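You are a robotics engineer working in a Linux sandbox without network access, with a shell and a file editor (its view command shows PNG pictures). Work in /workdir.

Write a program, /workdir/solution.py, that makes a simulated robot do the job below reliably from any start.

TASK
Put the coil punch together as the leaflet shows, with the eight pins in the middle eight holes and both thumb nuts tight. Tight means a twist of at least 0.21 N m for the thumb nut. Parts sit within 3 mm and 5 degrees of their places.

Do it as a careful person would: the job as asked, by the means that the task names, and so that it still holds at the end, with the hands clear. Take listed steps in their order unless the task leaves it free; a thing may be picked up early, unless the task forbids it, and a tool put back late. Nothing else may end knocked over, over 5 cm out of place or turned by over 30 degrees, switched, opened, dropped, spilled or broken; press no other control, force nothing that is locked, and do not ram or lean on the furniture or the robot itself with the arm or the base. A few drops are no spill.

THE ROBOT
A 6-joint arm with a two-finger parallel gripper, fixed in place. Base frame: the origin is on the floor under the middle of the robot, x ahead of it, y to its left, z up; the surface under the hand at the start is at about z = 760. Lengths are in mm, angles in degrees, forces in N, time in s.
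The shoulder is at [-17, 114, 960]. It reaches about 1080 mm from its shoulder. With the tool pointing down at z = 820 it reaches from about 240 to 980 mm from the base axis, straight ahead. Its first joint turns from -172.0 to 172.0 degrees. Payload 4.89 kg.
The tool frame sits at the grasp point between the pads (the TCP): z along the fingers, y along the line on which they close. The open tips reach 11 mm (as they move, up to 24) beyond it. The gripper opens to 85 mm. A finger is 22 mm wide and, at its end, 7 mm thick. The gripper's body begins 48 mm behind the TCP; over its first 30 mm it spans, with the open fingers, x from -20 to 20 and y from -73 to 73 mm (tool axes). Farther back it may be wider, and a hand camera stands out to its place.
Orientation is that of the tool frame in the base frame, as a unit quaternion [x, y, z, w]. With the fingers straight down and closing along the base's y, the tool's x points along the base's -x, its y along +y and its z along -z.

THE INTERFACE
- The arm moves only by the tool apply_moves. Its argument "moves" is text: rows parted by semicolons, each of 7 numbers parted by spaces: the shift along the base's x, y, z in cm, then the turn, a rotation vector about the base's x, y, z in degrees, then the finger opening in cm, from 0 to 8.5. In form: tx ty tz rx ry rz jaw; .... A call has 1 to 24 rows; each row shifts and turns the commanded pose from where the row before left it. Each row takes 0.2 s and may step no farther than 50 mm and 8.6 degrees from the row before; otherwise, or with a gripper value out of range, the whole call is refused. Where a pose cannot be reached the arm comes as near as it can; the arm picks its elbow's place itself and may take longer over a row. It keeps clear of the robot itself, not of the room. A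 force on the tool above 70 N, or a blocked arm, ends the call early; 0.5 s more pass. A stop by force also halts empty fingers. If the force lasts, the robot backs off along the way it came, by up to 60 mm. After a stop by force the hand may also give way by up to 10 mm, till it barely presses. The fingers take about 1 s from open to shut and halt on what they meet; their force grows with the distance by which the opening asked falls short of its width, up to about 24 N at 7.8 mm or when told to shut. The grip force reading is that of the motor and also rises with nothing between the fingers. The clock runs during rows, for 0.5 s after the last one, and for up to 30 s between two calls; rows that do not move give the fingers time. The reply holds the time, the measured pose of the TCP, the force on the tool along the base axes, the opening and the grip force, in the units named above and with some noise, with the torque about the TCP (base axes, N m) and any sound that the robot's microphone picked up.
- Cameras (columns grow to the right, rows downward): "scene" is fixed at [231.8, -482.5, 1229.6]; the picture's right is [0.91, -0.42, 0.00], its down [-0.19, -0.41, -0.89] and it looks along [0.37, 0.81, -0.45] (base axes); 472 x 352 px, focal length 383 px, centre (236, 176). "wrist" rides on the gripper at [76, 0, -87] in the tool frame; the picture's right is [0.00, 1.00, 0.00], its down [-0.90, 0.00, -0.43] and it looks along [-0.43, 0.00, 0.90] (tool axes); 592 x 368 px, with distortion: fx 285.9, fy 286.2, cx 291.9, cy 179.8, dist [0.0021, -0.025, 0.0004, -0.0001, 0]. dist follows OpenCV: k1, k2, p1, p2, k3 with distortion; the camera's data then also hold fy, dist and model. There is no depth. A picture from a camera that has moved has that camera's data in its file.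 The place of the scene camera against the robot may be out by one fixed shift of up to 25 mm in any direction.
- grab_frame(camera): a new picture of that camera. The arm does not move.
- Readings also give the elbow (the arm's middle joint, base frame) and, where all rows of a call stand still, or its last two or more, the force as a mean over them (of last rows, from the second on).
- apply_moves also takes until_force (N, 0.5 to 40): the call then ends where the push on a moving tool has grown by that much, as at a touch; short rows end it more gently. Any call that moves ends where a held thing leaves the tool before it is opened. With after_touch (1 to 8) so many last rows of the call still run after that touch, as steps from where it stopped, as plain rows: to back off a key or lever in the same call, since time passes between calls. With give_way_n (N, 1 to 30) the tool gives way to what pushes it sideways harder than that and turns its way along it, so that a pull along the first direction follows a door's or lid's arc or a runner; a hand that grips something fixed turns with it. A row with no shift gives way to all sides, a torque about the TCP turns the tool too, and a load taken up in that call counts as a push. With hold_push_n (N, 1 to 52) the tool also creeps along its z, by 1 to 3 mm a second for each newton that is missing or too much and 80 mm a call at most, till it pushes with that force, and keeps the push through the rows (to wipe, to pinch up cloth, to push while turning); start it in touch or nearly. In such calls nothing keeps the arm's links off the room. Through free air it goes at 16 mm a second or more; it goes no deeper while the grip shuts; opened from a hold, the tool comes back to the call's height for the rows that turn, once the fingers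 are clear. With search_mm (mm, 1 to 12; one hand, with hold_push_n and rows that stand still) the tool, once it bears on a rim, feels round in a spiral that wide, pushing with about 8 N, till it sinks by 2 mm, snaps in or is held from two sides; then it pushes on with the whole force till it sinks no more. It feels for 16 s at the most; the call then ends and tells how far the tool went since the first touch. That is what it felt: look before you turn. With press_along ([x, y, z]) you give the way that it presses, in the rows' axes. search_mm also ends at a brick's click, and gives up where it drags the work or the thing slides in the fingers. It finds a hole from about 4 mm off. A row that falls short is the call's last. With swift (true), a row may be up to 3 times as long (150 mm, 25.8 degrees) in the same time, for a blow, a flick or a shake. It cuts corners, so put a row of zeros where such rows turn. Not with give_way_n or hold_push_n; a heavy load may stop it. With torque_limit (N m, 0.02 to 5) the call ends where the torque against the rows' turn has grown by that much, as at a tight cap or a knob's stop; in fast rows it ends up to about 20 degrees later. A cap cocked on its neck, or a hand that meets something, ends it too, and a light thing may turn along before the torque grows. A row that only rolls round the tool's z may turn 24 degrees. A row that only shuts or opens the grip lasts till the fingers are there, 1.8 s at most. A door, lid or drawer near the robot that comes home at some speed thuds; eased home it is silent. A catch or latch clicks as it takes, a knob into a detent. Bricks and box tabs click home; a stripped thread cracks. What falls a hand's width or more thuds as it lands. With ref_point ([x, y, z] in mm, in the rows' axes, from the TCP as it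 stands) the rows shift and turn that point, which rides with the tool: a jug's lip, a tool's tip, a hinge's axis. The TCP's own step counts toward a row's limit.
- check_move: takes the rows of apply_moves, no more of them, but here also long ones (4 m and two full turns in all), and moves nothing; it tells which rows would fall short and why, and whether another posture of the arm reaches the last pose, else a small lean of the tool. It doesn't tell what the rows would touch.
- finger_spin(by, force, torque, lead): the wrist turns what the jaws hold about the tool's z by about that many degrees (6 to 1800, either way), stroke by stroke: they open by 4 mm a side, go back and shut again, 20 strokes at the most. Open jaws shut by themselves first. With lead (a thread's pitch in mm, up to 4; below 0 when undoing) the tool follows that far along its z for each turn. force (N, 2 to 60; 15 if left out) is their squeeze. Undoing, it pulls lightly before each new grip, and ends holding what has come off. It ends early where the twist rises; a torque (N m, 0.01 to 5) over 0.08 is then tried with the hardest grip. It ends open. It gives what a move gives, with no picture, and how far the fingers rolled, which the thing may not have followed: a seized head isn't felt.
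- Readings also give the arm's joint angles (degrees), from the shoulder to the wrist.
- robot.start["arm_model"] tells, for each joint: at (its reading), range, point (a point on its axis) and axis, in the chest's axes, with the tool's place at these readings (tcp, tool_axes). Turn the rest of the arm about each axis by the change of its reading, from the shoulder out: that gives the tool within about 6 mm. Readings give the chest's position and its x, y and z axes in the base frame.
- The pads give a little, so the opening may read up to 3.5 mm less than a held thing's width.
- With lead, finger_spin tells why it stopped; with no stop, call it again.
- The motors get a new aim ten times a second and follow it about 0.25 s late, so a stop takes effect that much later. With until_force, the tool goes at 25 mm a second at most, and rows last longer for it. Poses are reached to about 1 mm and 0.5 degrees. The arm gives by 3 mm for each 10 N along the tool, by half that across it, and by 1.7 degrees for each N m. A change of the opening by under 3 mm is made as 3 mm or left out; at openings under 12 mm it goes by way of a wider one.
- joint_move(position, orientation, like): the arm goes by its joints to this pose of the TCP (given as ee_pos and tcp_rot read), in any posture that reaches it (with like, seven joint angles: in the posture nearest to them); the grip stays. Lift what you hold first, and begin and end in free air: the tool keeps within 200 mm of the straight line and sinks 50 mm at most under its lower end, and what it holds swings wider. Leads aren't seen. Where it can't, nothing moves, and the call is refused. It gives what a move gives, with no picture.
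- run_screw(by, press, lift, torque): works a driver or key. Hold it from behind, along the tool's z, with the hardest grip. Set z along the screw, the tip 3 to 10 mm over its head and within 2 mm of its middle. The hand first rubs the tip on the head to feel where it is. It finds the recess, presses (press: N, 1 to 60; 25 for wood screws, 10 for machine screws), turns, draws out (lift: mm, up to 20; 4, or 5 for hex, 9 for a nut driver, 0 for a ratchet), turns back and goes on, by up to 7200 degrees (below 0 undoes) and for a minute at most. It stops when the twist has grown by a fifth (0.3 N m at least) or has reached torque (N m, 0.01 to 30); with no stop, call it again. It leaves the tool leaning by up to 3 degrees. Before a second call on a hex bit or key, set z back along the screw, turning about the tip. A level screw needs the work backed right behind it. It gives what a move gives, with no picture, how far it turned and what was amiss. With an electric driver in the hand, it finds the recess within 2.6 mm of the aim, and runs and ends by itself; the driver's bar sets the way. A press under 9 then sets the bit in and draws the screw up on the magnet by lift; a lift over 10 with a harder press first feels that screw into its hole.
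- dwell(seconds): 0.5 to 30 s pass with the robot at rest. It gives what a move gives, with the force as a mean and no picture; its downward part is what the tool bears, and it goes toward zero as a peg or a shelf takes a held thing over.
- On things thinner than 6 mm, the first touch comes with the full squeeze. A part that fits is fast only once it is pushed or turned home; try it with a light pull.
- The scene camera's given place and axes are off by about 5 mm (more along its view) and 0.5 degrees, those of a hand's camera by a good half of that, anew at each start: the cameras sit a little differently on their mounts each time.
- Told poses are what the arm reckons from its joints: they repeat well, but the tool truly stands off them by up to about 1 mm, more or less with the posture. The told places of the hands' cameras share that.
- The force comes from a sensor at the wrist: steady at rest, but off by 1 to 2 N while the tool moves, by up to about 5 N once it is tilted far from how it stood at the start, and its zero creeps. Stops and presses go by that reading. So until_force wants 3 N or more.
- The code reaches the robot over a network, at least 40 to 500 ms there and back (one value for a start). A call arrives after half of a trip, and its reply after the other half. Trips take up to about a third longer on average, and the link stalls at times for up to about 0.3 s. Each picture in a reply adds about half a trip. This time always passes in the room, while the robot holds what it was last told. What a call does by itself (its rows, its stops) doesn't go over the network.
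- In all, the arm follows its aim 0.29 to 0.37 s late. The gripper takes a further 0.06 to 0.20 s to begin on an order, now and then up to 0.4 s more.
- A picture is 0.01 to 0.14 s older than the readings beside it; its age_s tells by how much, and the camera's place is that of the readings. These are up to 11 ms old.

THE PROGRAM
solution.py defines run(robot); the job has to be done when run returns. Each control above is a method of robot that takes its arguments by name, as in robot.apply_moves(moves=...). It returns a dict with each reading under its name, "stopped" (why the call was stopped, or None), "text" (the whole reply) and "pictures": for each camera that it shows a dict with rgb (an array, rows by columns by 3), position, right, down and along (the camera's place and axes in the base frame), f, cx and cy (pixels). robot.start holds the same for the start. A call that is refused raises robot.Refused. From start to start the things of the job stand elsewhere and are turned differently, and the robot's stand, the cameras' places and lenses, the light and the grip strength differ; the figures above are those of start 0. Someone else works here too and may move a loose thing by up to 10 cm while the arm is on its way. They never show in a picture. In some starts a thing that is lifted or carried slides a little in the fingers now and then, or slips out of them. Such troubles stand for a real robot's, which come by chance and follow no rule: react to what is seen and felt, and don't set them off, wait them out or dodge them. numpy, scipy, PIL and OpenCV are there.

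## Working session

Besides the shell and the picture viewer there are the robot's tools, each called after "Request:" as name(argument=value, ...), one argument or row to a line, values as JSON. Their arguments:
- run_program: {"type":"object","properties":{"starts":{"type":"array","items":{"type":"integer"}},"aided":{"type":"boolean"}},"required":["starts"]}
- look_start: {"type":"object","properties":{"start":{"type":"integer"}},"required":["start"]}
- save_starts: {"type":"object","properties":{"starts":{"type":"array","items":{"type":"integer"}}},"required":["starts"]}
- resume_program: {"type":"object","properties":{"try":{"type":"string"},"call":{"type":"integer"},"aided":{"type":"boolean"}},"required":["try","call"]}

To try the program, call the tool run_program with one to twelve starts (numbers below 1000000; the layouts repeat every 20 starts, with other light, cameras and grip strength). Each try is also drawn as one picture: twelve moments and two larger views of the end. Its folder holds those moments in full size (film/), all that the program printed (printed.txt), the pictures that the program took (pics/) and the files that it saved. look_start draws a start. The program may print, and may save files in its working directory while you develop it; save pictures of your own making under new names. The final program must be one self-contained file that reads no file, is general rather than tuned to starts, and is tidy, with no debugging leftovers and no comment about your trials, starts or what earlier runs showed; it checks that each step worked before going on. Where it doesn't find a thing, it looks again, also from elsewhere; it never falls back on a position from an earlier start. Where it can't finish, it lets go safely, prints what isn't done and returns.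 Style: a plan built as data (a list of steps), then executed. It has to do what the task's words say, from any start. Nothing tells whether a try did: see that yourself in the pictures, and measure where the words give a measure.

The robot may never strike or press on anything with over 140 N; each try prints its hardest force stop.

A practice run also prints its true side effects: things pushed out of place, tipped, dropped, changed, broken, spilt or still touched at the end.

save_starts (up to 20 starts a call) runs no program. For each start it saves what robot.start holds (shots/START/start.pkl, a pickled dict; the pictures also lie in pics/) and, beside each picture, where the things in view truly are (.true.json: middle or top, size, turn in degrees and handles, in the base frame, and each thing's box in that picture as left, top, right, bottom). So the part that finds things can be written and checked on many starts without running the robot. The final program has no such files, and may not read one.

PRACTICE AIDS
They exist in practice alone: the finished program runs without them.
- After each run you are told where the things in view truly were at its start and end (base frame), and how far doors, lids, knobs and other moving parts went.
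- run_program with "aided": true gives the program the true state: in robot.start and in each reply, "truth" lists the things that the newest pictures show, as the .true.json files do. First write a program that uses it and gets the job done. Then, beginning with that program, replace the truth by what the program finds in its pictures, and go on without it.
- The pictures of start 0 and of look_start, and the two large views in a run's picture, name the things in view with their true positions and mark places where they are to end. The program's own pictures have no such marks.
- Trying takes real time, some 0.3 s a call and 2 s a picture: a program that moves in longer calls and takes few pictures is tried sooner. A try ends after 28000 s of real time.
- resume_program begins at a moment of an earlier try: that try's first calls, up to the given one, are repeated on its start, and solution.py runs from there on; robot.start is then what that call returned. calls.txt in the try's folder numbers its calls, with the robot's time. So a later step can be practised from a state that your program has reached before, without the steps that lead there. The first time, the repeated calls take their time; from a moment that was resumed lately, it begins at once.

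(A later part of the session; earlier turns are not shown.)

View /workdir/v/s.png

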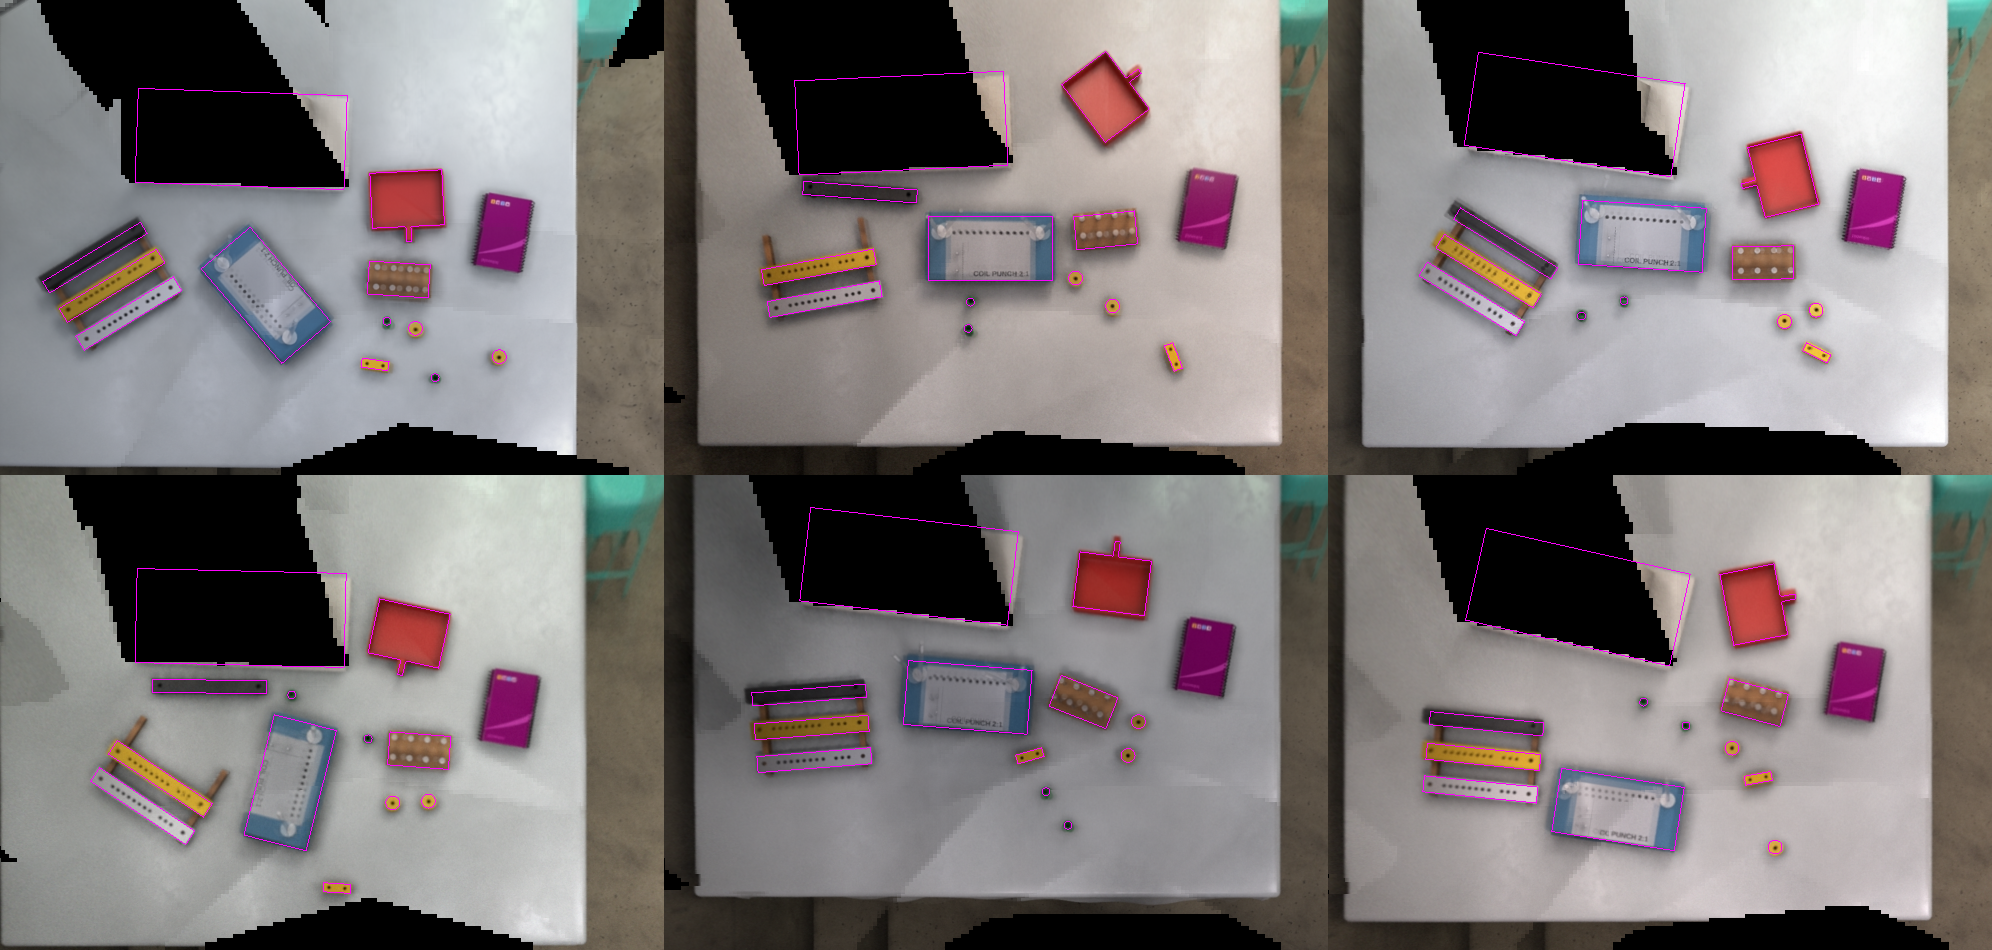

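```bash
cd /workdir && ls && wc -l src/* && cat src/a_head.py src/b_shapes.py
```

```text
core.py
dev_survey.py
devlib.py
g1.py
g1b.py
g2.py
g3.py
geo.py
geofit.py
lib0.py
mont.py
p1.pkl
pics
runs
sheet.py
shots
solution.py
src
start0
t_find.py
t_leaf.py
v
   93 src/a_head.py
  231 src/b_shapes.py
  294 src/c_view.py
  108 src/d_find.py
  122 src/e_arm.py
  848 total
"""Assembles the coil punch in the order of its leaflet.

Lengths are in mm and angles in degrees. A pose is a 4 x 4 matrix; the frame of a part lies in the
middle of its underside. Parts are found by their colours in pictures of the hand camera and then
measured by fitting their edges, on the table, in the fingers and in their places.
"""
from dataclasses import dataclass, field
from functools import cached_property

import cv2
import numpy as np
from scipy import ndimage
from scipy.spatial import cKDTree
from scipy.spatial.transform import Rotation

TABLE = 760.0


class Trouble(Exception):
    """A step went wrong; it may be tried again."""


# ---------------------------------------------------------------- poses

def pose(x=0.0, y=0.0, z=0.0, yaw=0.0):
    c, s = np.cos(np.radians(yaw)), np.sin(np.radians(yaw))
    return np.array([[c, -s, 0, x], [s, c, 0, y], [0, 0, 1, z], [0, 0, 0, 1]], float)


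def motion(six):
    """The pose for a shift and a rotation vector."""
    T = np.eye(4)
    T[:3, :3] = cv2.Rodrigues(np.radians(np.asarray(six[3:], float)))[0]
    T[:3, 3] = six[:3]
    return T


def turn(x=0.0, y=0.0, z=0.0):
    return motion([0, 0, 0, x, y, z])


def rotvec(R):
    return Rotation.from_matrix(R[:3, :3]).as_rotvec(degrees=True)


def six_of(T):
    return np.r_[T[:3, 3], rotvec(T)]


def inv(T):
    out = np.eye(4)
    out[:3, :3] = T[:3, :3].T
    out[:3, 3] = -T[:3, :3].T @ T[:3, 3]
    return out


def apply(T, points):
    return np.asarray(points) @ T[:3, :3].T + T[:3, 3]


def shifted(T, shift):
    out = T.copy()
    out[:3, 3] += shift
    return out


def raised(T, height):
    return shifted(T, [0, 0, height])


def yaw_of(T):
    return np.degrees(np.arctan2(-T[0, 1], T[1, 1]))


def wrap(angle):
    return (angle + 180) % 360 - 180


def apart(A, B):
    return float(np.hypot(*(A[:2, 3] - B[:2, 3])))


def span(reach, step):
    n = int(np.ceil(reach / step - 1e-9))
    return np.arange(-n, n + 1) * step


def grid(*axes):
    return np.stack(np.meshgrid(*axes, indexing="ij"), -1).reshape(-1, len(axes))


DOWN = turn(y=180)

# ---------------------------------------------------------------- shapes

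class Box:
    def __init__(self, x, y, z):
        self.lo, self.hi = np.array([x, y, z], float).T

    def cuts(self, eye, rays, grow):
        """Which of the stretches from the eye to eye + ray pass through the solid."""
        with np.errstate(divide="ignore", invalid="ignore"):
            a, b = (self.lo - grow - eye) / rays, (self.hi + grow - eye) / rays
        enter, leave = np.minimum(a, b).max(-1), np.maximum(a, b).min(-1)
        return (enter < leave) & (enter < 1) & (leave > 0)

    def covers(self, xy, grow=0.0):
        return ((xy > self.lo[:2] - grow) & (xy < self.hi[:2] + grow)).all(-1)

    def skin(self, step):
        counts = np.ceil((self.hi - self.lo) / step).astype(int) + 1
        points = grid(*[np.linspace(a, b, n) for a, b, n in zip(self.lo, self.hi, counts)])
        return points[((points == self.lo) | (points == self.hi)).any(1)]


class Rod:
    """An upright cylinder."""

    def __init__(self, x, y, radius, z):
        self.xy, self.radius, self.z = np.array([x, y], float), radius, np.array(z, float)

    def cuts(self, eye, rays, grow):
        off = eye[:2] - self.xy
        a, b = (rays[..., :2] ** 2).sum(-1) + 1e-9, rays[..., :2] @ off
        root = np.sqrt(np.maximum(b * b - a * (off @ off - (self.radius + grow) ** 2), 0))
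        with np.errstate(divide="ignore", invalid="ignore"):
            low, high = ((h - eye[2]) / rays[..., 2] for h in self.z + [-grow, grow])
        enter = np.maximum((-b - root) / a, np.minimum(low, high))
        leave = np.minimum((-b + root) / a, np.maximum(low, high))
        return (enter < leave) & (enter < 1) & (leave > 0)

    def covers(self, xy, grow=0.0):
        return np.linalg.norm(xy - self.xy, axis=-1) < self.radius + grow

    def skin(self, step):
        count = int(2 * np.pi * self.radius / step) + 4
        levels = np.linspace(*self.z, int(np.ceil(np.ptp(self.z) / step)) + 1)
        return np.vstack([circle(*self.xy, z, self.radius, count)[:, :3] for z in levels])

    def flanks(self, eye):
        """The two lines of the outline, as seen from the eye."""
        off = eye[:2] - self.xy
        half = np.arccos(min(1.0, self.radius / max(np.hypot(*off), 1e-6)))
        angles = np.arctan2(off[1], off[0]) + np.array([half, -half])
        feet = self.xy + self.radius * np.c_[np.cos(angles), np.sin(angles)]
        step = max(1.5, np.ptp(self.z) / 14)
        return np.vstack([line([*p, self.z[0]], [*p, self.z[1]], step) for p in feet])


# Edges are tables of samples: point, direction, and whether the left side is known to be the darker.

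def line(a, b, step=6.0):
    a, b = np.array(a, float), np.array(b, float)
    length = np.linalg.norm(b - a)
    n = max(3, int(length / step))
    share = (np.arange(n)[:, None] + 0.5) / n
    return np.c_[a + share * (b - a), np.tile((b - a) / length, (n, 1)), np.zeros(n)]


def circle(x, y, z, radius, n=16, hole=False):
    a = (np.arange(n) + 0.5) * 2 * np.pi / n
    c, s = np.cos(a), np.sin(a)
    return np.c_[x + radius * c, y + radius * s, np.full(n, z), -s, c, 0 * a, np.full(n, float(hole))]


def rectangle(x, y, z, step=6.0):
    corners = [(x[0], y[0], z), (x[1], y[0], z), (x[1], y[1], z), (x[0], y[1], z)]
    return np.vstack([line(corners[i - 1], corners[i], step) for i in range(4)])


def uprights(x, y, z):
    return np.vstack([line([a, b, z[0]], [a, b, z[1]], 4) for a in x for b in y])


def both(half):
    return (-half, half)


@dataclass(eq=False)
class Kind:
    """What a sort of thing looks like and how it is held."""
    name: str
    solids: list
    edges: list
    rounds: list = field(default_factory=list)      # cylinders whose outline can be seen
    colour: str = "white"
    level: float = 0.0                              # height at which its colour is sought
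    bare: list = field(default_factory=list)        # patches on it without that colour
    yaws: tuple = (0,)                              # headings to try, as arguments of arange
    rests: tuple = (0,)                             # heights above the table at which it may lie

    @cached_property
    def samples(self):
        return np.vstack(self.edges)

    @cached_property
    def skin(self):
        return np.vstack([solid.skin(5.0) for solid in self.solids])

    @cached_property
    def radius(self):
        return float(np.hypot(*self.skin[:, :2].T).max())

    def seen_from(self, eye):
        return np.vstack([self.samples] + [rod.flanks(eye) for rod in self.rounds])

    def covers(self, xy, grow=0.0):
        return np.any([solid.covers(xy, grow) for solid in self.solids], axis=0)


@dataclass(eq=False)
class Thing:
    kind: Kind
    pose: np.ndarray

    @property
    def skin(self):
        return apply(self.pose, self.kind.skin)

    def covers(self, xy, grow=0.0):
        return self.kind.covers((xy - self.pose[:2, 3]) @ self.pose[:2, :2], grow)


# ---------------------------------------------------------------- the parts

DECK, ROW, POST_TOP = 40.0, 25.0, 125.0
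POSTS = (-98.0, 98.0)
HOLES = (np.arange(12) - 5.5) * 12.7
DOWEL_X, DOWELS = -62.5, (-48.0, -16.0)
NESTS = [(x, y) for x in (-45, -15, 15, 45) for y in (-18, 18)]

BASE = Kind(
    "punch base",
    [Box(both(125), both(65), (0, DECK))]
    + [Rod(x, ROW, 4, (DECK, POST_TOP)) for x in POSTS]
    + [Rod(x, ROW, 14, (DECK, DECK + 3)) for x in POSTS]
    + [Rod(DOWEL_X, y, 3, (DECK, DECK + 14)) for y in DOWELS],
    [rectangle(both(85), (-64.6, 47.5), DECK), rectangle(both(124.7), both(64.7), DECK - 1, 12)]
    + [circle(x, ROW, DECK, 3.25, 8, hole=True) for x in HOLES]
    + [circle(x, ROW, DECK + 2.9, 14, 20) for x in POSTS]
    + [circle(x, ROW, POST_TOP, 3, 8) for x in POSTS],
    rounds=[Rod(x, ROW, 4, (DECK + 6, POST_TOP - 3)) for x in POSTS],
    colour="blue", level=DECK - 6, bare=[Box(both(85), (-80, 47), (0, 1))], yaws=(0, 360, 5))

TRAY = Kind(
    "chip tray",
    [Box(both(73), both(56), (0, 2)), Box(both(73), (-56, -54), (0, 20)), Box(both(73), (54, 56), (0, 20)),
     Box((-73, -71), both(56), (0, 20)), Box((71, 73), both(56), (0, 20)), Box(both(6), (-86, -56), (0, 30))],
    [rectangle(both(73), both(56), 19.5), rectangle(both(73), both(56), 0.5),
     rectangle(both(6), (-86, -58), 29.5, 3)],
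    colour="red", level=12, yaws=(0, 360, 5))

STOP = Kind(
    "paper stop", [Box(both(10), both(28), (0, 20))],
    [rectangle(both(9.9), both(27.9), 20, 3), rectangle(both(10), both(28), 0, 5)]
    + [circle(0, y, 20, 3.45, 14, hole=True) for y in both(16)],
    colour="yellow", level=12, yaws=(0, 180, 7.5))


def plate(name, thickness, bore, **looks):
    """A perforated plate; one mark of its row is blank, which tells its ends apart."""
    return Kind(
        name, [Box(both(115), both(17), (0, thickness))],
        [rectangle(both(115), both(17), thickness), rectangle(both(115), both(17), 0, 12)]
        + [circle(x, 0, thickness, bore, 10, hole=True) for x in np.delete(HOLES, 8)]
        + [circle(x, 0, thickness, 4.35, 16, hole=True) for x in POSTS],
        yaws=(0, 180, 2.5), rests=(14, 0), **looks)


STRIPPER = plate("stripper plate", 6, 3.65, colour="hole", level=6)
CARRIER = plate("pin carrier", 12, 3.12, colour="yellow", level=7)

BAR = Kind(
    "pressure bar", [Box(both(115), both(14), (11, 21))] + [Rod(x, 0, 11, (0, 11)) for x in POSTS],
    [rectangle(both(114.8), both(13.8), 21, 4), rectangle(both(114.8), both(13.8), 11, 8)]
    + [circle(x, 0, 21, 4.55, 24, hole=True) for x in POSTS],
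    colour="dark", level=16, yaws=(0, 180, 2.5), rests=(14, 0))

SPRING = Kind(
    "die spring", [Rod(0, 0, 8.7, (0, 25))],
    [circle(0, 0, 24.4, 6, 20, hole=True), circle(0, 0, 24.2, 8.7, 24), circle(0, 0, 1, 8.7, 16)],
    rounds=[Rod(0, 0, 8.7, (2, 23))], colour="green", level=13)

NUT = Kind(
    "thumb nut", [Rod(0, 0, 14.7, (0, 15))],
    [circle(0, 0, 15, 4.2, 20, hole=True), circle(0, 0, 15, 14.6, 32), circle(0, 0, 0, 14.6, 20)],
    colour="yellow", level=8)

PIN = Kind(
    "punch pin", [Rod(0, 0, 3, (0, 41)), Rod(0, 0, 5.5, (41, 51))],
    [circle(0, 0, 50.9, 5.3, 20), circle(0, 0, 41, 5.4, 20), circle(0, 0, 0.5, 2.6, 16)],
    rounds=[Rod(0, 0, 2.95, (2, 40)), Rod(0, 0, 5.45, (41, 51))], level=46)

BLOCK = Kind(
    "pin block", [Box(both(62), both(34), (0, 28))],
    [rectangle(both(61.9), both(33.9), 27.9, 4), rectangle(both(62), both(34), 0, 8),
     uprights(both(62), both(34), (0, 28))],
    colour="brown", level=16, yaws=(0, 180, 5))


def fingertip(opening):
    """How far the tips reach beyond the tool's origin."""
    return 24.3 - 57.15 + np.sqrt(57.15 ** 2 - (opening / 2 - 5.7) ** 2)


def hand(opening):
    """The gripper with its camera, in the tool's frame."""
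    tip, side = fingertip(opening), opening / 2
    solids = [Box(both(20), both(73), (-85, -48)), Rod(0, 0, 40, (-200, -75)),
              Box((-56, 110), both(20), (-120, -78))]
    for half, inner, outer, low, high in ((11, 0, 7, 0, 38), (11, 7, 14, 6, 36), (13, 4, 22, 33, 46),
                                          (20, 0, 34, 44, 58), (20, -6, 46, 58, 75)):
        for sign in both(1):
            y = sorted(sign * np.minimum([side + inner, side + outer], [60, 73]))
            solids.append(Box(both(half), y, (tip - high, tip - low)))
    return solids


# The leaflet: x to its right, y up the sheet. Its drawings are (x, y, half width, half height).
SHEET_SIZE, SHEET_LEAN = (420, 303), 30.0
DRAWINGS = [(-152, 220, 36, 18), (-55, 212, 34, 18), (50, 212, 42, 22), (151, 215, 34, 18),
            (-152, 125, 34, 16), (-52, 128, 34, 20), (50, 120, 40, 20), (151, 126, 30, 22),
            (-152, 38, 28, 18), (-28, 55, 42, 26), (125, 55, 53, 28), (-115, 287, 82, 9)]
```

```bash
cd /workdir && cat src/c_view.py src/d_find.py
```

```text
# ---------------------------------------------------------------- pictures

def told_pose(picture):
    T = np.eye(4)
    axes = np.array([picture["right"], picture["down"], picture["along"]], float).T
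    T[:3, :3] = Rotation.from_matrix(axes).as_matrix()
    T[:3, 3] = picture["position"]
    return T


def ramp(value, low, high):
    return np.clip((value - low) / (high - low), 0, 1).astype(np.float32)


def sample(image, uv, how=cv2.INTER_LINEAR):
    """The image's values at a two-dimensional array of pixel positions."""
    uv = uv.astype(np.float32)
    return cv2.remap(image, uv[..., 0], uv[..., 1], how, borderMode=cv2.BORDER_REPLICATE)


class View:
    """A picture with its camera. `fix` is the calibrated error of the camera's told pose."""

    def __init__(self, picture, fix=np.eye(4), tool=None, opening=85.0):
        self.rgb = np.asarray(picture["rgb"], np.float32)
        self.told, self.tool, self.opening = told_pose(picture), tool, opening
        self.focal = np.array([picture["f"], picture.get("fy", picture["f"])])
        self.centre = np.array([picture["cx"], picture["cy"]])
        self.dist = np.array(picture.get("dist", np.zeros(5)), float)
        self.pose = self.told @ fix

    @property
    def eye(self):
        return self.pose[:3, 3]

    def project(self, points):
        q = (points - self.eye) @ self.pose[:3, :3]
        depth = np.maximum(q[..., 2], 1e-3)
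        x, y = np.clip(q[..., 0] / depth, -1.4, 1.4), np.clip(q[..., 1] / depth, -1.0, 1.0)
        k1, k2, p1, p2, k3 = self.dist
        r = x * x + y * y
        gain = 1 + r * (k1 + r * (k2 + r * k3))
        bent = np.stack([x * gain + 2 * p1 * x * y + p2 * (r + 2 * x * x),
                         y * gain + p1 * (r + 2 * y * y) + 2 * p2 * x * y], -1)
        return bent * self.focal + self.centre

    def inside(self, uv, margin=3):
        return ((uv > margin) & (uv < np.array(self.rgb.shape[1::-1]) - 1 - margin)).all(-1)

    def rays(self, uv):
        lens = np.array([[self.focal[0], 0, self.centre[0]], [0, self.focal[1], self.centre[1]], [0, 0, 1]])
        flat = cv2.undistortPoints(np.asarray(uv, float).reshape(-1, 1, 2), lens, self.dist)[:, 0]
        return np.c_[flat, np.ones(len(flat))] @ self.pose[:3, :3].T

    def on_level(self, uv, z):
        rays = self.rays(uv)
        return self.eye + rays * ((z - self.eye[2]) / np.minimum(rays[:, 2], -1e-3))[:, None]

    def hidden_by(self, T, solids, points, grow):
        back = inv(T)
        eye = apply(back, self.eye)
        rays = apply(back, points) - eye
        return np.any([solid.cuts(eye, rays, grow) for solid in solids], axis=0)

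    def shows(self, points, things=(), slack=0.8):
        """Which points lie in the picture, clear of the fingers and of these things."""
        seen = self.inside(self.project(points))
        if self.tool is not None:
            seen &= ~self.hidden_by(self.tool, hand(self.opening)[3:], points, slack)
        for thing in things:
            seen &= ~self.hidden_by(thing.pose, thing.kind.solids, points, 0.5)
        return seen

    @cached_property
    def balanced(self):
        """The picture with the cloth on the table made white."""
        pixels = self.rgb[::4, ::4].reshape(-1, 3) + 1
        bright, pale = pixels.max(1), pixels.min(1) / pixels.max(1)
        cloth = (pale > 0.75) & (bright < 250) & (bright > 0.6 * np.percentile(bright, 90))
        white = np.median(pixels[cloth], 0) if cloth.sum() > 100 else np.full(3, np.percentile(bright, 90))
        return cv2.GaussianBlur(self.rgb, (0, 0), 0.6) / white.astype(np.float32)

    @cached_property
    def colours(self):
        """For each colour, how well every pixel has it, from 0 to 1."""
        hue, saturation, value = cv2.split(cv2.cvtColor(self.balanced, cv2.COLOR_RGB2HSV))
        vivid = ramp(saturation, 0.22, 0.4) * ramp(value * saturation, 0.04, 0.09)

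        def near(middle, half):
            return vivid * ramp(abs(wrap(hue - middle)), half + 3, half - 3)

        around = cv2.morphologyEx(value, cv2.MORPH_CLOSE, np.ones((41, 41), np.uint8)) + 0.02
        close_by = cv2.morphologyEx(value, cv2.MORPH_CLOSE, np.ones((15, 15), np.uint8)) + 0.02
        return {"red": near(0, 14), "brown": near(25, 10), "yellow": near(52, 16), "green": near(130, 35),
                "blue": near(205, 22), "vivid": vivid * ramp(saturation, 0.35, 0.45),
                "dark": ramp(value / around, 0.75, 0.45) * (1 - vivid),
                "hole": ramp(value / close_by, 0.85, 0.55) * ramp(close_by, 0.4, 0.55),
                "white": ramp(value, 0.45, 0.6) * ramp(saturation, 0.25, 0.15)}

    @cached_property
    def slopes(self):
        """Per pixel, relative to brightness: the colour's structure tensor and the grey's gradient."""
        smooth = cv2.GaussianBlur(self.rgb, (0, 0), 0.9)
        scale = 8 * (smooth.mean(2, keepdims=True) + 25)
        dx, dy = cv2.Sobel(smooth, -1, 1, 0) / scale, cv2.Sobel(smooth, -1, 0, 1) / scale
        return np.dstack([(dx * dx).mean(2), (dx * dy).mean(2), (dy * dy).mean(2), dx.mean(2), dy.mean(2)])


# ---------------------------------------------------------------- fitting edges

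@dataclass
class Fit:
    pose: np.ndarray
    support: float      # share of the visible edge samples that lie on an edge of the picture
    count: int          # visible samples

    def good(self, support=0.5, count=20):
        return self.support >= support and self.count >= count


class Outline:
    """The edge samples of a kind at a pose that a view shows, with their normals in the picture."""

    def __init__(self, view, kind, T, others=()):
        edges = kind.seen_from(apply(inv(T), view.eye))
        world = apply(T, edges[:, :3])
        keep = view.shows(world, others) & ~view.hidden_by(T, kind.solids, world, -0.7)
        edges, world = edges[keep], world[keep]
        self.view, self.points, self.hole = view, edges[:, :3], edges[:, 6] > 0
        self.uv = view.project(world)
        along = view.project(world + 0.1 * edges[:, 3:6] @ T[:3, :3].T) - self.uv
        self.along = along / (np.linalg.norm(along, axis=1, keepdims=True) + 1e-9)
        self.normal = self.along[:, ::-1] * [-1, 1]

    def jacobian(self, T):
        """Pixels per step of the part's six freedoms."""
        steps = [self.view.project(apply(T @ motion(step), self.points)) for step in 0.05 * np.eye(6)]
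        return (np.stack(steps, -1) - self.uv[..., None]) / 0.05

    def response(self, uv):
        """How much of an edge of the right direction each sample meets at these pixels, from 0 to 1."""
        height, width = self.view.rgb.shape[:2]
        u, v = np.moveaxis(np.clip(np.rint(uv), 0, [width - 1, height - 1]).astype(np.int32), -1, 0)
        xx, xy, yy, gx, gy = np.moveaxis(self.view.slopes[v, u], -1, 0)
        nx, ny = self.normal.T.astype(np.float32)
        across = np.maximum(xx * nx * nx + 2 * xy * nx * ny + yy * ny * ny, 0)
        strength = np.where(self.hole, gx * nx + gy * ny, np.sqrt(across))
        strength = np.maximum(strength - 0.7 * np.sqrt(np.maximum(xx + yy - across, 0)), 0)
        return strength / (strength + 0.05)

    def match(self, reach):
        """Seeks the edge along each normal. Gives the offsets in pixels and where there is one."""
        offsets = span(reach + 1.5, 0.25)
        uv = self.uv[:, None] + self.normal[:, None] * offsets[:, None]
        profile = np.mean([sample(self.view.rgb, uv + side * self.along[:, None], cv2.INTER_CUBIC)
                           for side in (-0.7, 0, 0.7)], axis=0)
        slope = 4 * ndimage.gaussian_filter1d(profile, 2, axis=1, order=1)
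        slope = np.where(self.hole[:, None], slope.mean(2), np.sqrt((slope ** 2).mean(2)))
        a, b, c = slope[:, :-2], slope[:, 1:-1], slope[:, 2:]
        peaks = (b > a) & (b >= c) & (b > 1.5 + 0.015 * profile.mean((1, 2))[:, None])
        peaks &= abs(offsets[1:-1]) <= reach
        best = (peaks * np.sqrt(abs(b)) * np.exp(-(offsets[1:-1] / reach) ** 2)).argmax(1)
        a, b, c, found = (table[np.arange(len(best)), best] for table in (a, b, c, peaks))
        return offsets[best + 1] + 0.125 * (a - c) / np.minimum(a - 2 * b + c, -1e-6), found


def outlines(views, kind, T, others=()):
    every = (Outline(view, kind, T, others) for view in views)
    return [outline for outline in every if len(outline.uv) >= 4]


def sweep(views, kind, T, ranges, others=()):
    """Tries all poses within the ranges of the six freedoms, and gives the one that meets most edges."""
    seen = outlines(views, kind, T, others)
    if not seen:
        return T
    jacobians = [outline.jacobian(T) for outline in seen]
    gain = np.percentile(np.linalg.norm(np.vstack(jacobians), axis=1), 80, axis=0)
    step = np.minimum(1.5 / np.maximum(gain, 1e-3), 3.0)
    while np.prod(2 * np.ceil(np.asarray(ranges) / step) + 1) > 12000:
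        step *= 1.1
    trials = grid(*map(span, ranges, step)).astype(np.float32)
    score = 0
    for outline, J in zip(seen, jacobians):
        flat, uv = J.reshape(-1, 6).T.astype(np.float32), outline.uv.astype(np.float32)
        score += np.concatenate([outline.response(uv + (some @ flat).reshape(len(some), -1, 2)).sum(1)
                                 for some in np.array_split(trials, len(trials) // 500 + 1)])
    far = (trials / np.maximum(ranges, 1e-3)) ** 2
    return T @ motion(trials[np.argmax(score * (1 - 0.04 * far.sum(1)))])


def robust_step(J, miss, at, spread, scale):
    """The step that best explains the misses; `at` is the way come so far from the prior."""
    prior = np.diag(1 / np.maximum(spread, 1e-4) ** 2)
    step = np.zeros(len(at))
    for _ in range(5):
        weight = 1 / (1 + ((miss - J @ step) / scale) ** 2) ** 2 / 0.5 ** 2
        step = np.linalg.solve(J.T @ (J * weight[:, None]) + prior, J.T @ (miss * weight) - prior @ at)
    return step


def refine(views, kind, T, spread, others=(), prior=None):
    """Fits the pose to the edges nearby; `spread` is how far each freedom may be from the prior."""
    prior = T if prior is None else prior
    for reach in (3.0, 2.5, 1.5, 1.5):
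        seen = outlines(views, kind, T, others)
        if not seen:
            return Fit(T, 0.0, 0)
        miss, found = map(np.concatenate, zip(*[outline.match(reach) for outline in seen]))
        J = np.vstack([np.einsum("nc,nck->nk", o.normal, o.jacobian(T)) for o in seen])
        step = robust_step(J[found], miss[found], six_of(inv(prior) @ T), np.asarray(spread, float), reach / 2)
        T = T @ motion(step)
    return Fit(T, float(np.mean(found & (abs(miss - J @ step) < 0.7))), len(miss))


def measure(views, kind, T, reach, swing=0.0, others=(), lift=0.4):
    """Measures a thing that stands upright within `reach` mm and `swing` degrees of a pose."""
    swing = swing if len(kind.yaws) > 1 else 0.0
    T = sweep(views, kind, T, (reach, reach, 0, 0, 0, swing), others)
    return refine(views, kind, T, (3, 3, lift, 0, 0, 3 if swing else 0), others)


def calibrate(views, T, fix):
    """Fits the error of the camera's mount along with the base's pose. Gives both."""
    spread = np.array([5, 5, 0, 0, 0, 3, 4, 4, 4, 0.6, 0.6, 0.6])
    alone = [refine([view], BASE, sweep([view], BASE, T, (13, 13, 0, 0, 0, 2)), (5, 5, 5, 1, 1, 3))
             for view in views]
    usable = [(view, fit.pose) for view, fit in zip(views, alone) if fit.good(0.55, 120)]
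    if len(usable) < 3:
        raise Trouble("the base is not seen well enough to calibrate the camera")
    spots = [Outline(view, BASE, found) for view, found in usable]

    def pixels(change):
        for view in views:
            view.pose = view.told @ fix @ motion(change[6:])
        return np.concatenate([o.view.project(apply(T @ motion(change[:6]), o.points)).ravel() for o in spots])

    seen, change = np.concatenate([o.uv.ravel() for o in spots]), np.zeros(12)
    for scale in (30, 5, 1, 0.5):
        now = pixels(change)
        J = np.stack([pixels(change + step) - now for step in 0.01 * np.eye(12)], 1) / 0.01
        change = change + robust_step(J, seen - now, change, spread, scale)
    if np.median(abs(seen - pixels(change))) > 0.6:
        raise Trouble("the views of the base do not agree")
    return fix @ motion(change[6:]), T @ motion(change[:6])


# ---------------------------------------------------------------- the leaflet

def sheet_points(step, margin=0.0):
    """Points of the leaflet on its sheet, and in the frame of its foot on the table."""
    width, height = SHEET_SIZE
    flat = grid(span(width / 2 + margin - step, step), np.arange(step / 2, height + margin, step))
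    lean = np.radians(SHEET_LEAN)
    return flat, np.c_[flat[:, 0], flat[:, 1] * np.sin(lean), flat[:, 1] * np.cos(lean)]


def find_leaflet(views, middle, reach, step, swing, count):
    """Correlates the layout of the drawings with the pictures. Gives the best pose and its score."""
    flat, points = sheet_points(count)
    ink = np.any([(abs(flat - box[:2]) < box[2:]).all(1) for box in DRAWINGS], axis=0).astype(np.float32)
    shifts = grid(span(reach[0], step), span(reach[1], step), [0])
    best = (middle, -1.0)
    lights = [cv2.GaussianBlur(np.minimum(view.balanced.min(2), 1), (0, 0), 2.5) for view in views]
    for angle in span(swing, step / 3):
        T = middle @ pose(yaw=angle)
        world = apply(T, points)
        total = np.zeros((len(shifts), len(points)), np.float32)
        weight = np.zeros_like(total)
        for view, light in zip(views, lights):
            uv = view.project(world + shifts[:, None])
            seen = view.inside(uv) if view.tool is None else view.inside(uv) & view.shows(world, slack=6)
            total += seen * sample(light, uv)
            weight += seen
        seen = weight > 0
        n = np.maximum(seen.sum(1, keepdims=True), 1)
        light = total / np.maximum(weight, 1)
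        light, dark = seen * (light - light.sum(1, keepdims=True) / n), seen * (ink - (seen @ ink)[:, None] / n)
        score = -(light * dark).sum(1) / np.sqrt((light ** 2).sum(1) * (dark ** 2).sum(1) + 1e-6)
        score *= np.sqrt(seen.mean(1))
        if score.max() > best[1]:
            best = (shifted(T, shifts[score.argmax()]), float(score.max()))
    return best


def leaflet_thing(T):
    """The leaflet as an obstacle: the sheet, and the room of its stand behind it."""
    width, height = SHEET_SIZE
    lean = np.radians(SHEET_LEAN)
    levels = np.linspace(0, height, 21)
    stairs = [Box(both(width / 2), (a * np.sin(lean), b * np.sin(lean) + 8), (a * np.cos(lean), b * np.cos(lean)))
              for a, b in zip(levels, levels[1:])]
    return Thing(Kind("leaflet", stairs + [Box(both(width / 2), (0, 190), (0, 3))], []), T)

# ---------------------------------------------------------------- finding things

class Map:
    """Pictures laid out on a level plane, over a window of the table."""
    CELL = 2.0

    def __init__(self, views, low, high, leaflet):
        self.views, self.low, self.leaflet = views, np.array(low, float), leaflet
        axes = [np.arange(a, b, self.CELL) for a, b in zip(low, high)]
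        self.xy = grid(*axes).reshape(len(axes[0]), len(axes[1]), 2)

    @cached_property
    def weights(self):
        """How much each view counts in each cell: most where it looks straight down."""
        coarse = self.xy[::4, ::4]
        points = np.c_[coarse.reshape(-1, 2), np.full(coarse[..., 0].size, TABLE + 14)]
        out = []
        for view in self.views:
            rays = points - view.eye
            seen = view.shows(points, slack=4) & ~behind_leaflet(self.leaflet, view.eye, points)
            weight = seen * (rays[:, 2] ** 2 / (rays ** 2).sum(1)) ** 6 * (300 / rays[:, 2]) ** 2
            weight = weight.reshape(coarse.shape[:2]).astype(np.float32)
            weight = cv2.blur(cv2.erode(weight, np.ones((3, 3))), (2, 2))
            out.append(np.kron(weight, np.ones((4, 4), np.float32))[:len(self.xy), :self.xy.shape[1]])
        return out

    def layers(self, colour, height):
        """For each view that adds to the map: its weights, and the colour on the plane at that height."""
        points = np.dstack([self.xy, np.full(self.xy.shape[:2], TABLE + height)])
        for view, weight in zip(self.views, self.weights):
            if weight.any():
                window = ndimage.find_objects((weight > 0).astype(np.uint8))[0]
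                layer = np.zeros_like(weight)
                layer[window] = sample(view.colours[colour], view.project(points[window]))
                yield weight, layer

    def blend(self, colour, height):
        total = sum(weight * layer for weight, layer in self.layers(colour, height))
        return np.float32(total / (sum(self.weights) + 1e-9))

    def ever(self, colour, height):
        """Where at least one view sees the colour."""
        return sum((weight > 0) & (layer > 0.5) for weight, layer in self.layers(colour, height)) > 0

    def stencil(self, kind, yaw):
        """Adds up the colour where the kind has it, and takes off what lies around."""
        offsets = span(kind.radius + 14, self.CELL)
        xy = grid(offsets, offsets).reshape(len(offsets), -1, 2) @ pose(yaw=yaw)[:2, :2]
        on = kind.covers(xy)
        off = kind.covers(xy, 13) & ~kind.covers(xy, 5)
        for patch in kind.bare:
            on, off = on & ~patch.covers(xy), off | patch.covers(xy, -3)
        if kind.colour == "hole":
            gap = np.min([np.hypot(xy[..., 0] - x, xy[..., 1]) for x in (*HOLES, *POSTS)], axis=0)
            on, off = gap < 3, (gap > 5.5) & kind.covers(xy, -3)
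        return np.float32(on / on.sum() - off / off.sum())

    def candidates(self, kind, taken, count):
        """The likeliest poses of a kind, away from the things already known."""
        layer = self.blend(kind.colour, kind.rests[0] + kind.level)
        for thing in taken:
            layer[thing.covers(self.xy, 4)] = 0
        yaws = np.arange(*kind.yaws) if len(kind.yaws) > 1 else kind.yaws
        best, heading = np.full(layer.shape, -1, np.float32), np.zeros(layer.shape)
        for yaw in yaws:
            score = cv2.filter2D(layer, -1, self.stencil(kind, yaw), borderType=cv2.BORDER_CONSTANT)
            heading[score > best] = yaw
            best = np.maximum(best, score)
        for _ in range(count):
            cell = np.unravel_index(best.argmax(), best.shape)
            if best[cell] < 0.25:
                return
            yield pose(*self.xy[cell], TABLE, heading[cell]), float(best[cell])
            best[np.linalg.norm(self.xy - self.xy[cell], axis=-1) < 25] = 0

    def best_views(self, kind, T):
        points = apply(T, kind.skin[::7])
        merit = [view.shows(points, slack=2).mean() ** 3 / np.linalg.norm(view.eye - T[:3, 3]) ** 3
                 for view in self.views]
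        return [self.views[i] for i in np.argsort(merit)[::-1][:2] if merit[i] > 0.4 * max(merit)]

    def find(self, kind, taken=(), count=1):
        """Up to `count` things of a kind, each confirmed by its edges."""
        found = []
        for T, score in self.candidates(kind, taken, count + 2):
            views = self.best_views(kind, T)
            flips = (0, 180) if kind in (STRIPPER, CARRIER, BASE) else (0,)
            fits = [measure(views, kind, T @ pose(z=rest, yaw=flip), 10, 5, lift=2)
                    for rest in kind.rests for flip in flips] if views else []
            fit = max(fits, key=lambda f: f.support, default=None)
            if fit and fit.good(0.45):
                found.append((fit.support * score, Thing(kind, fit.pose)))
        things = []
        for _, thing in sorted(found, key=lambda entry: -entry[0]):
            if len(things) < count and all(apart(thing.pose, other.pose) > kind.radius for other in things):
                things.append(thing)
        return things


def behind_leaflet(leaflet, eye, points, margin=12):
    """Which points the leaflet hides from the eye, or has right behind them."""
    back = inv(leaflet.pose @ turn(x=90 - SHEET_LEAN))
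    eye, points = apply(back, eye), apply(back, points)
    share = eye[2] / (eye[2] - points[:, 2] + 1e-9)
    x, y, _ = (eye + (points - eye) * share[:, None]).T
    return ((share > 0) & (share < 1.02) & (abs(x) < SHEET_SIZE[0] / 2 + margin)
            & (y > 0) & (y < SHEET_SIZE[1] + margin))
```

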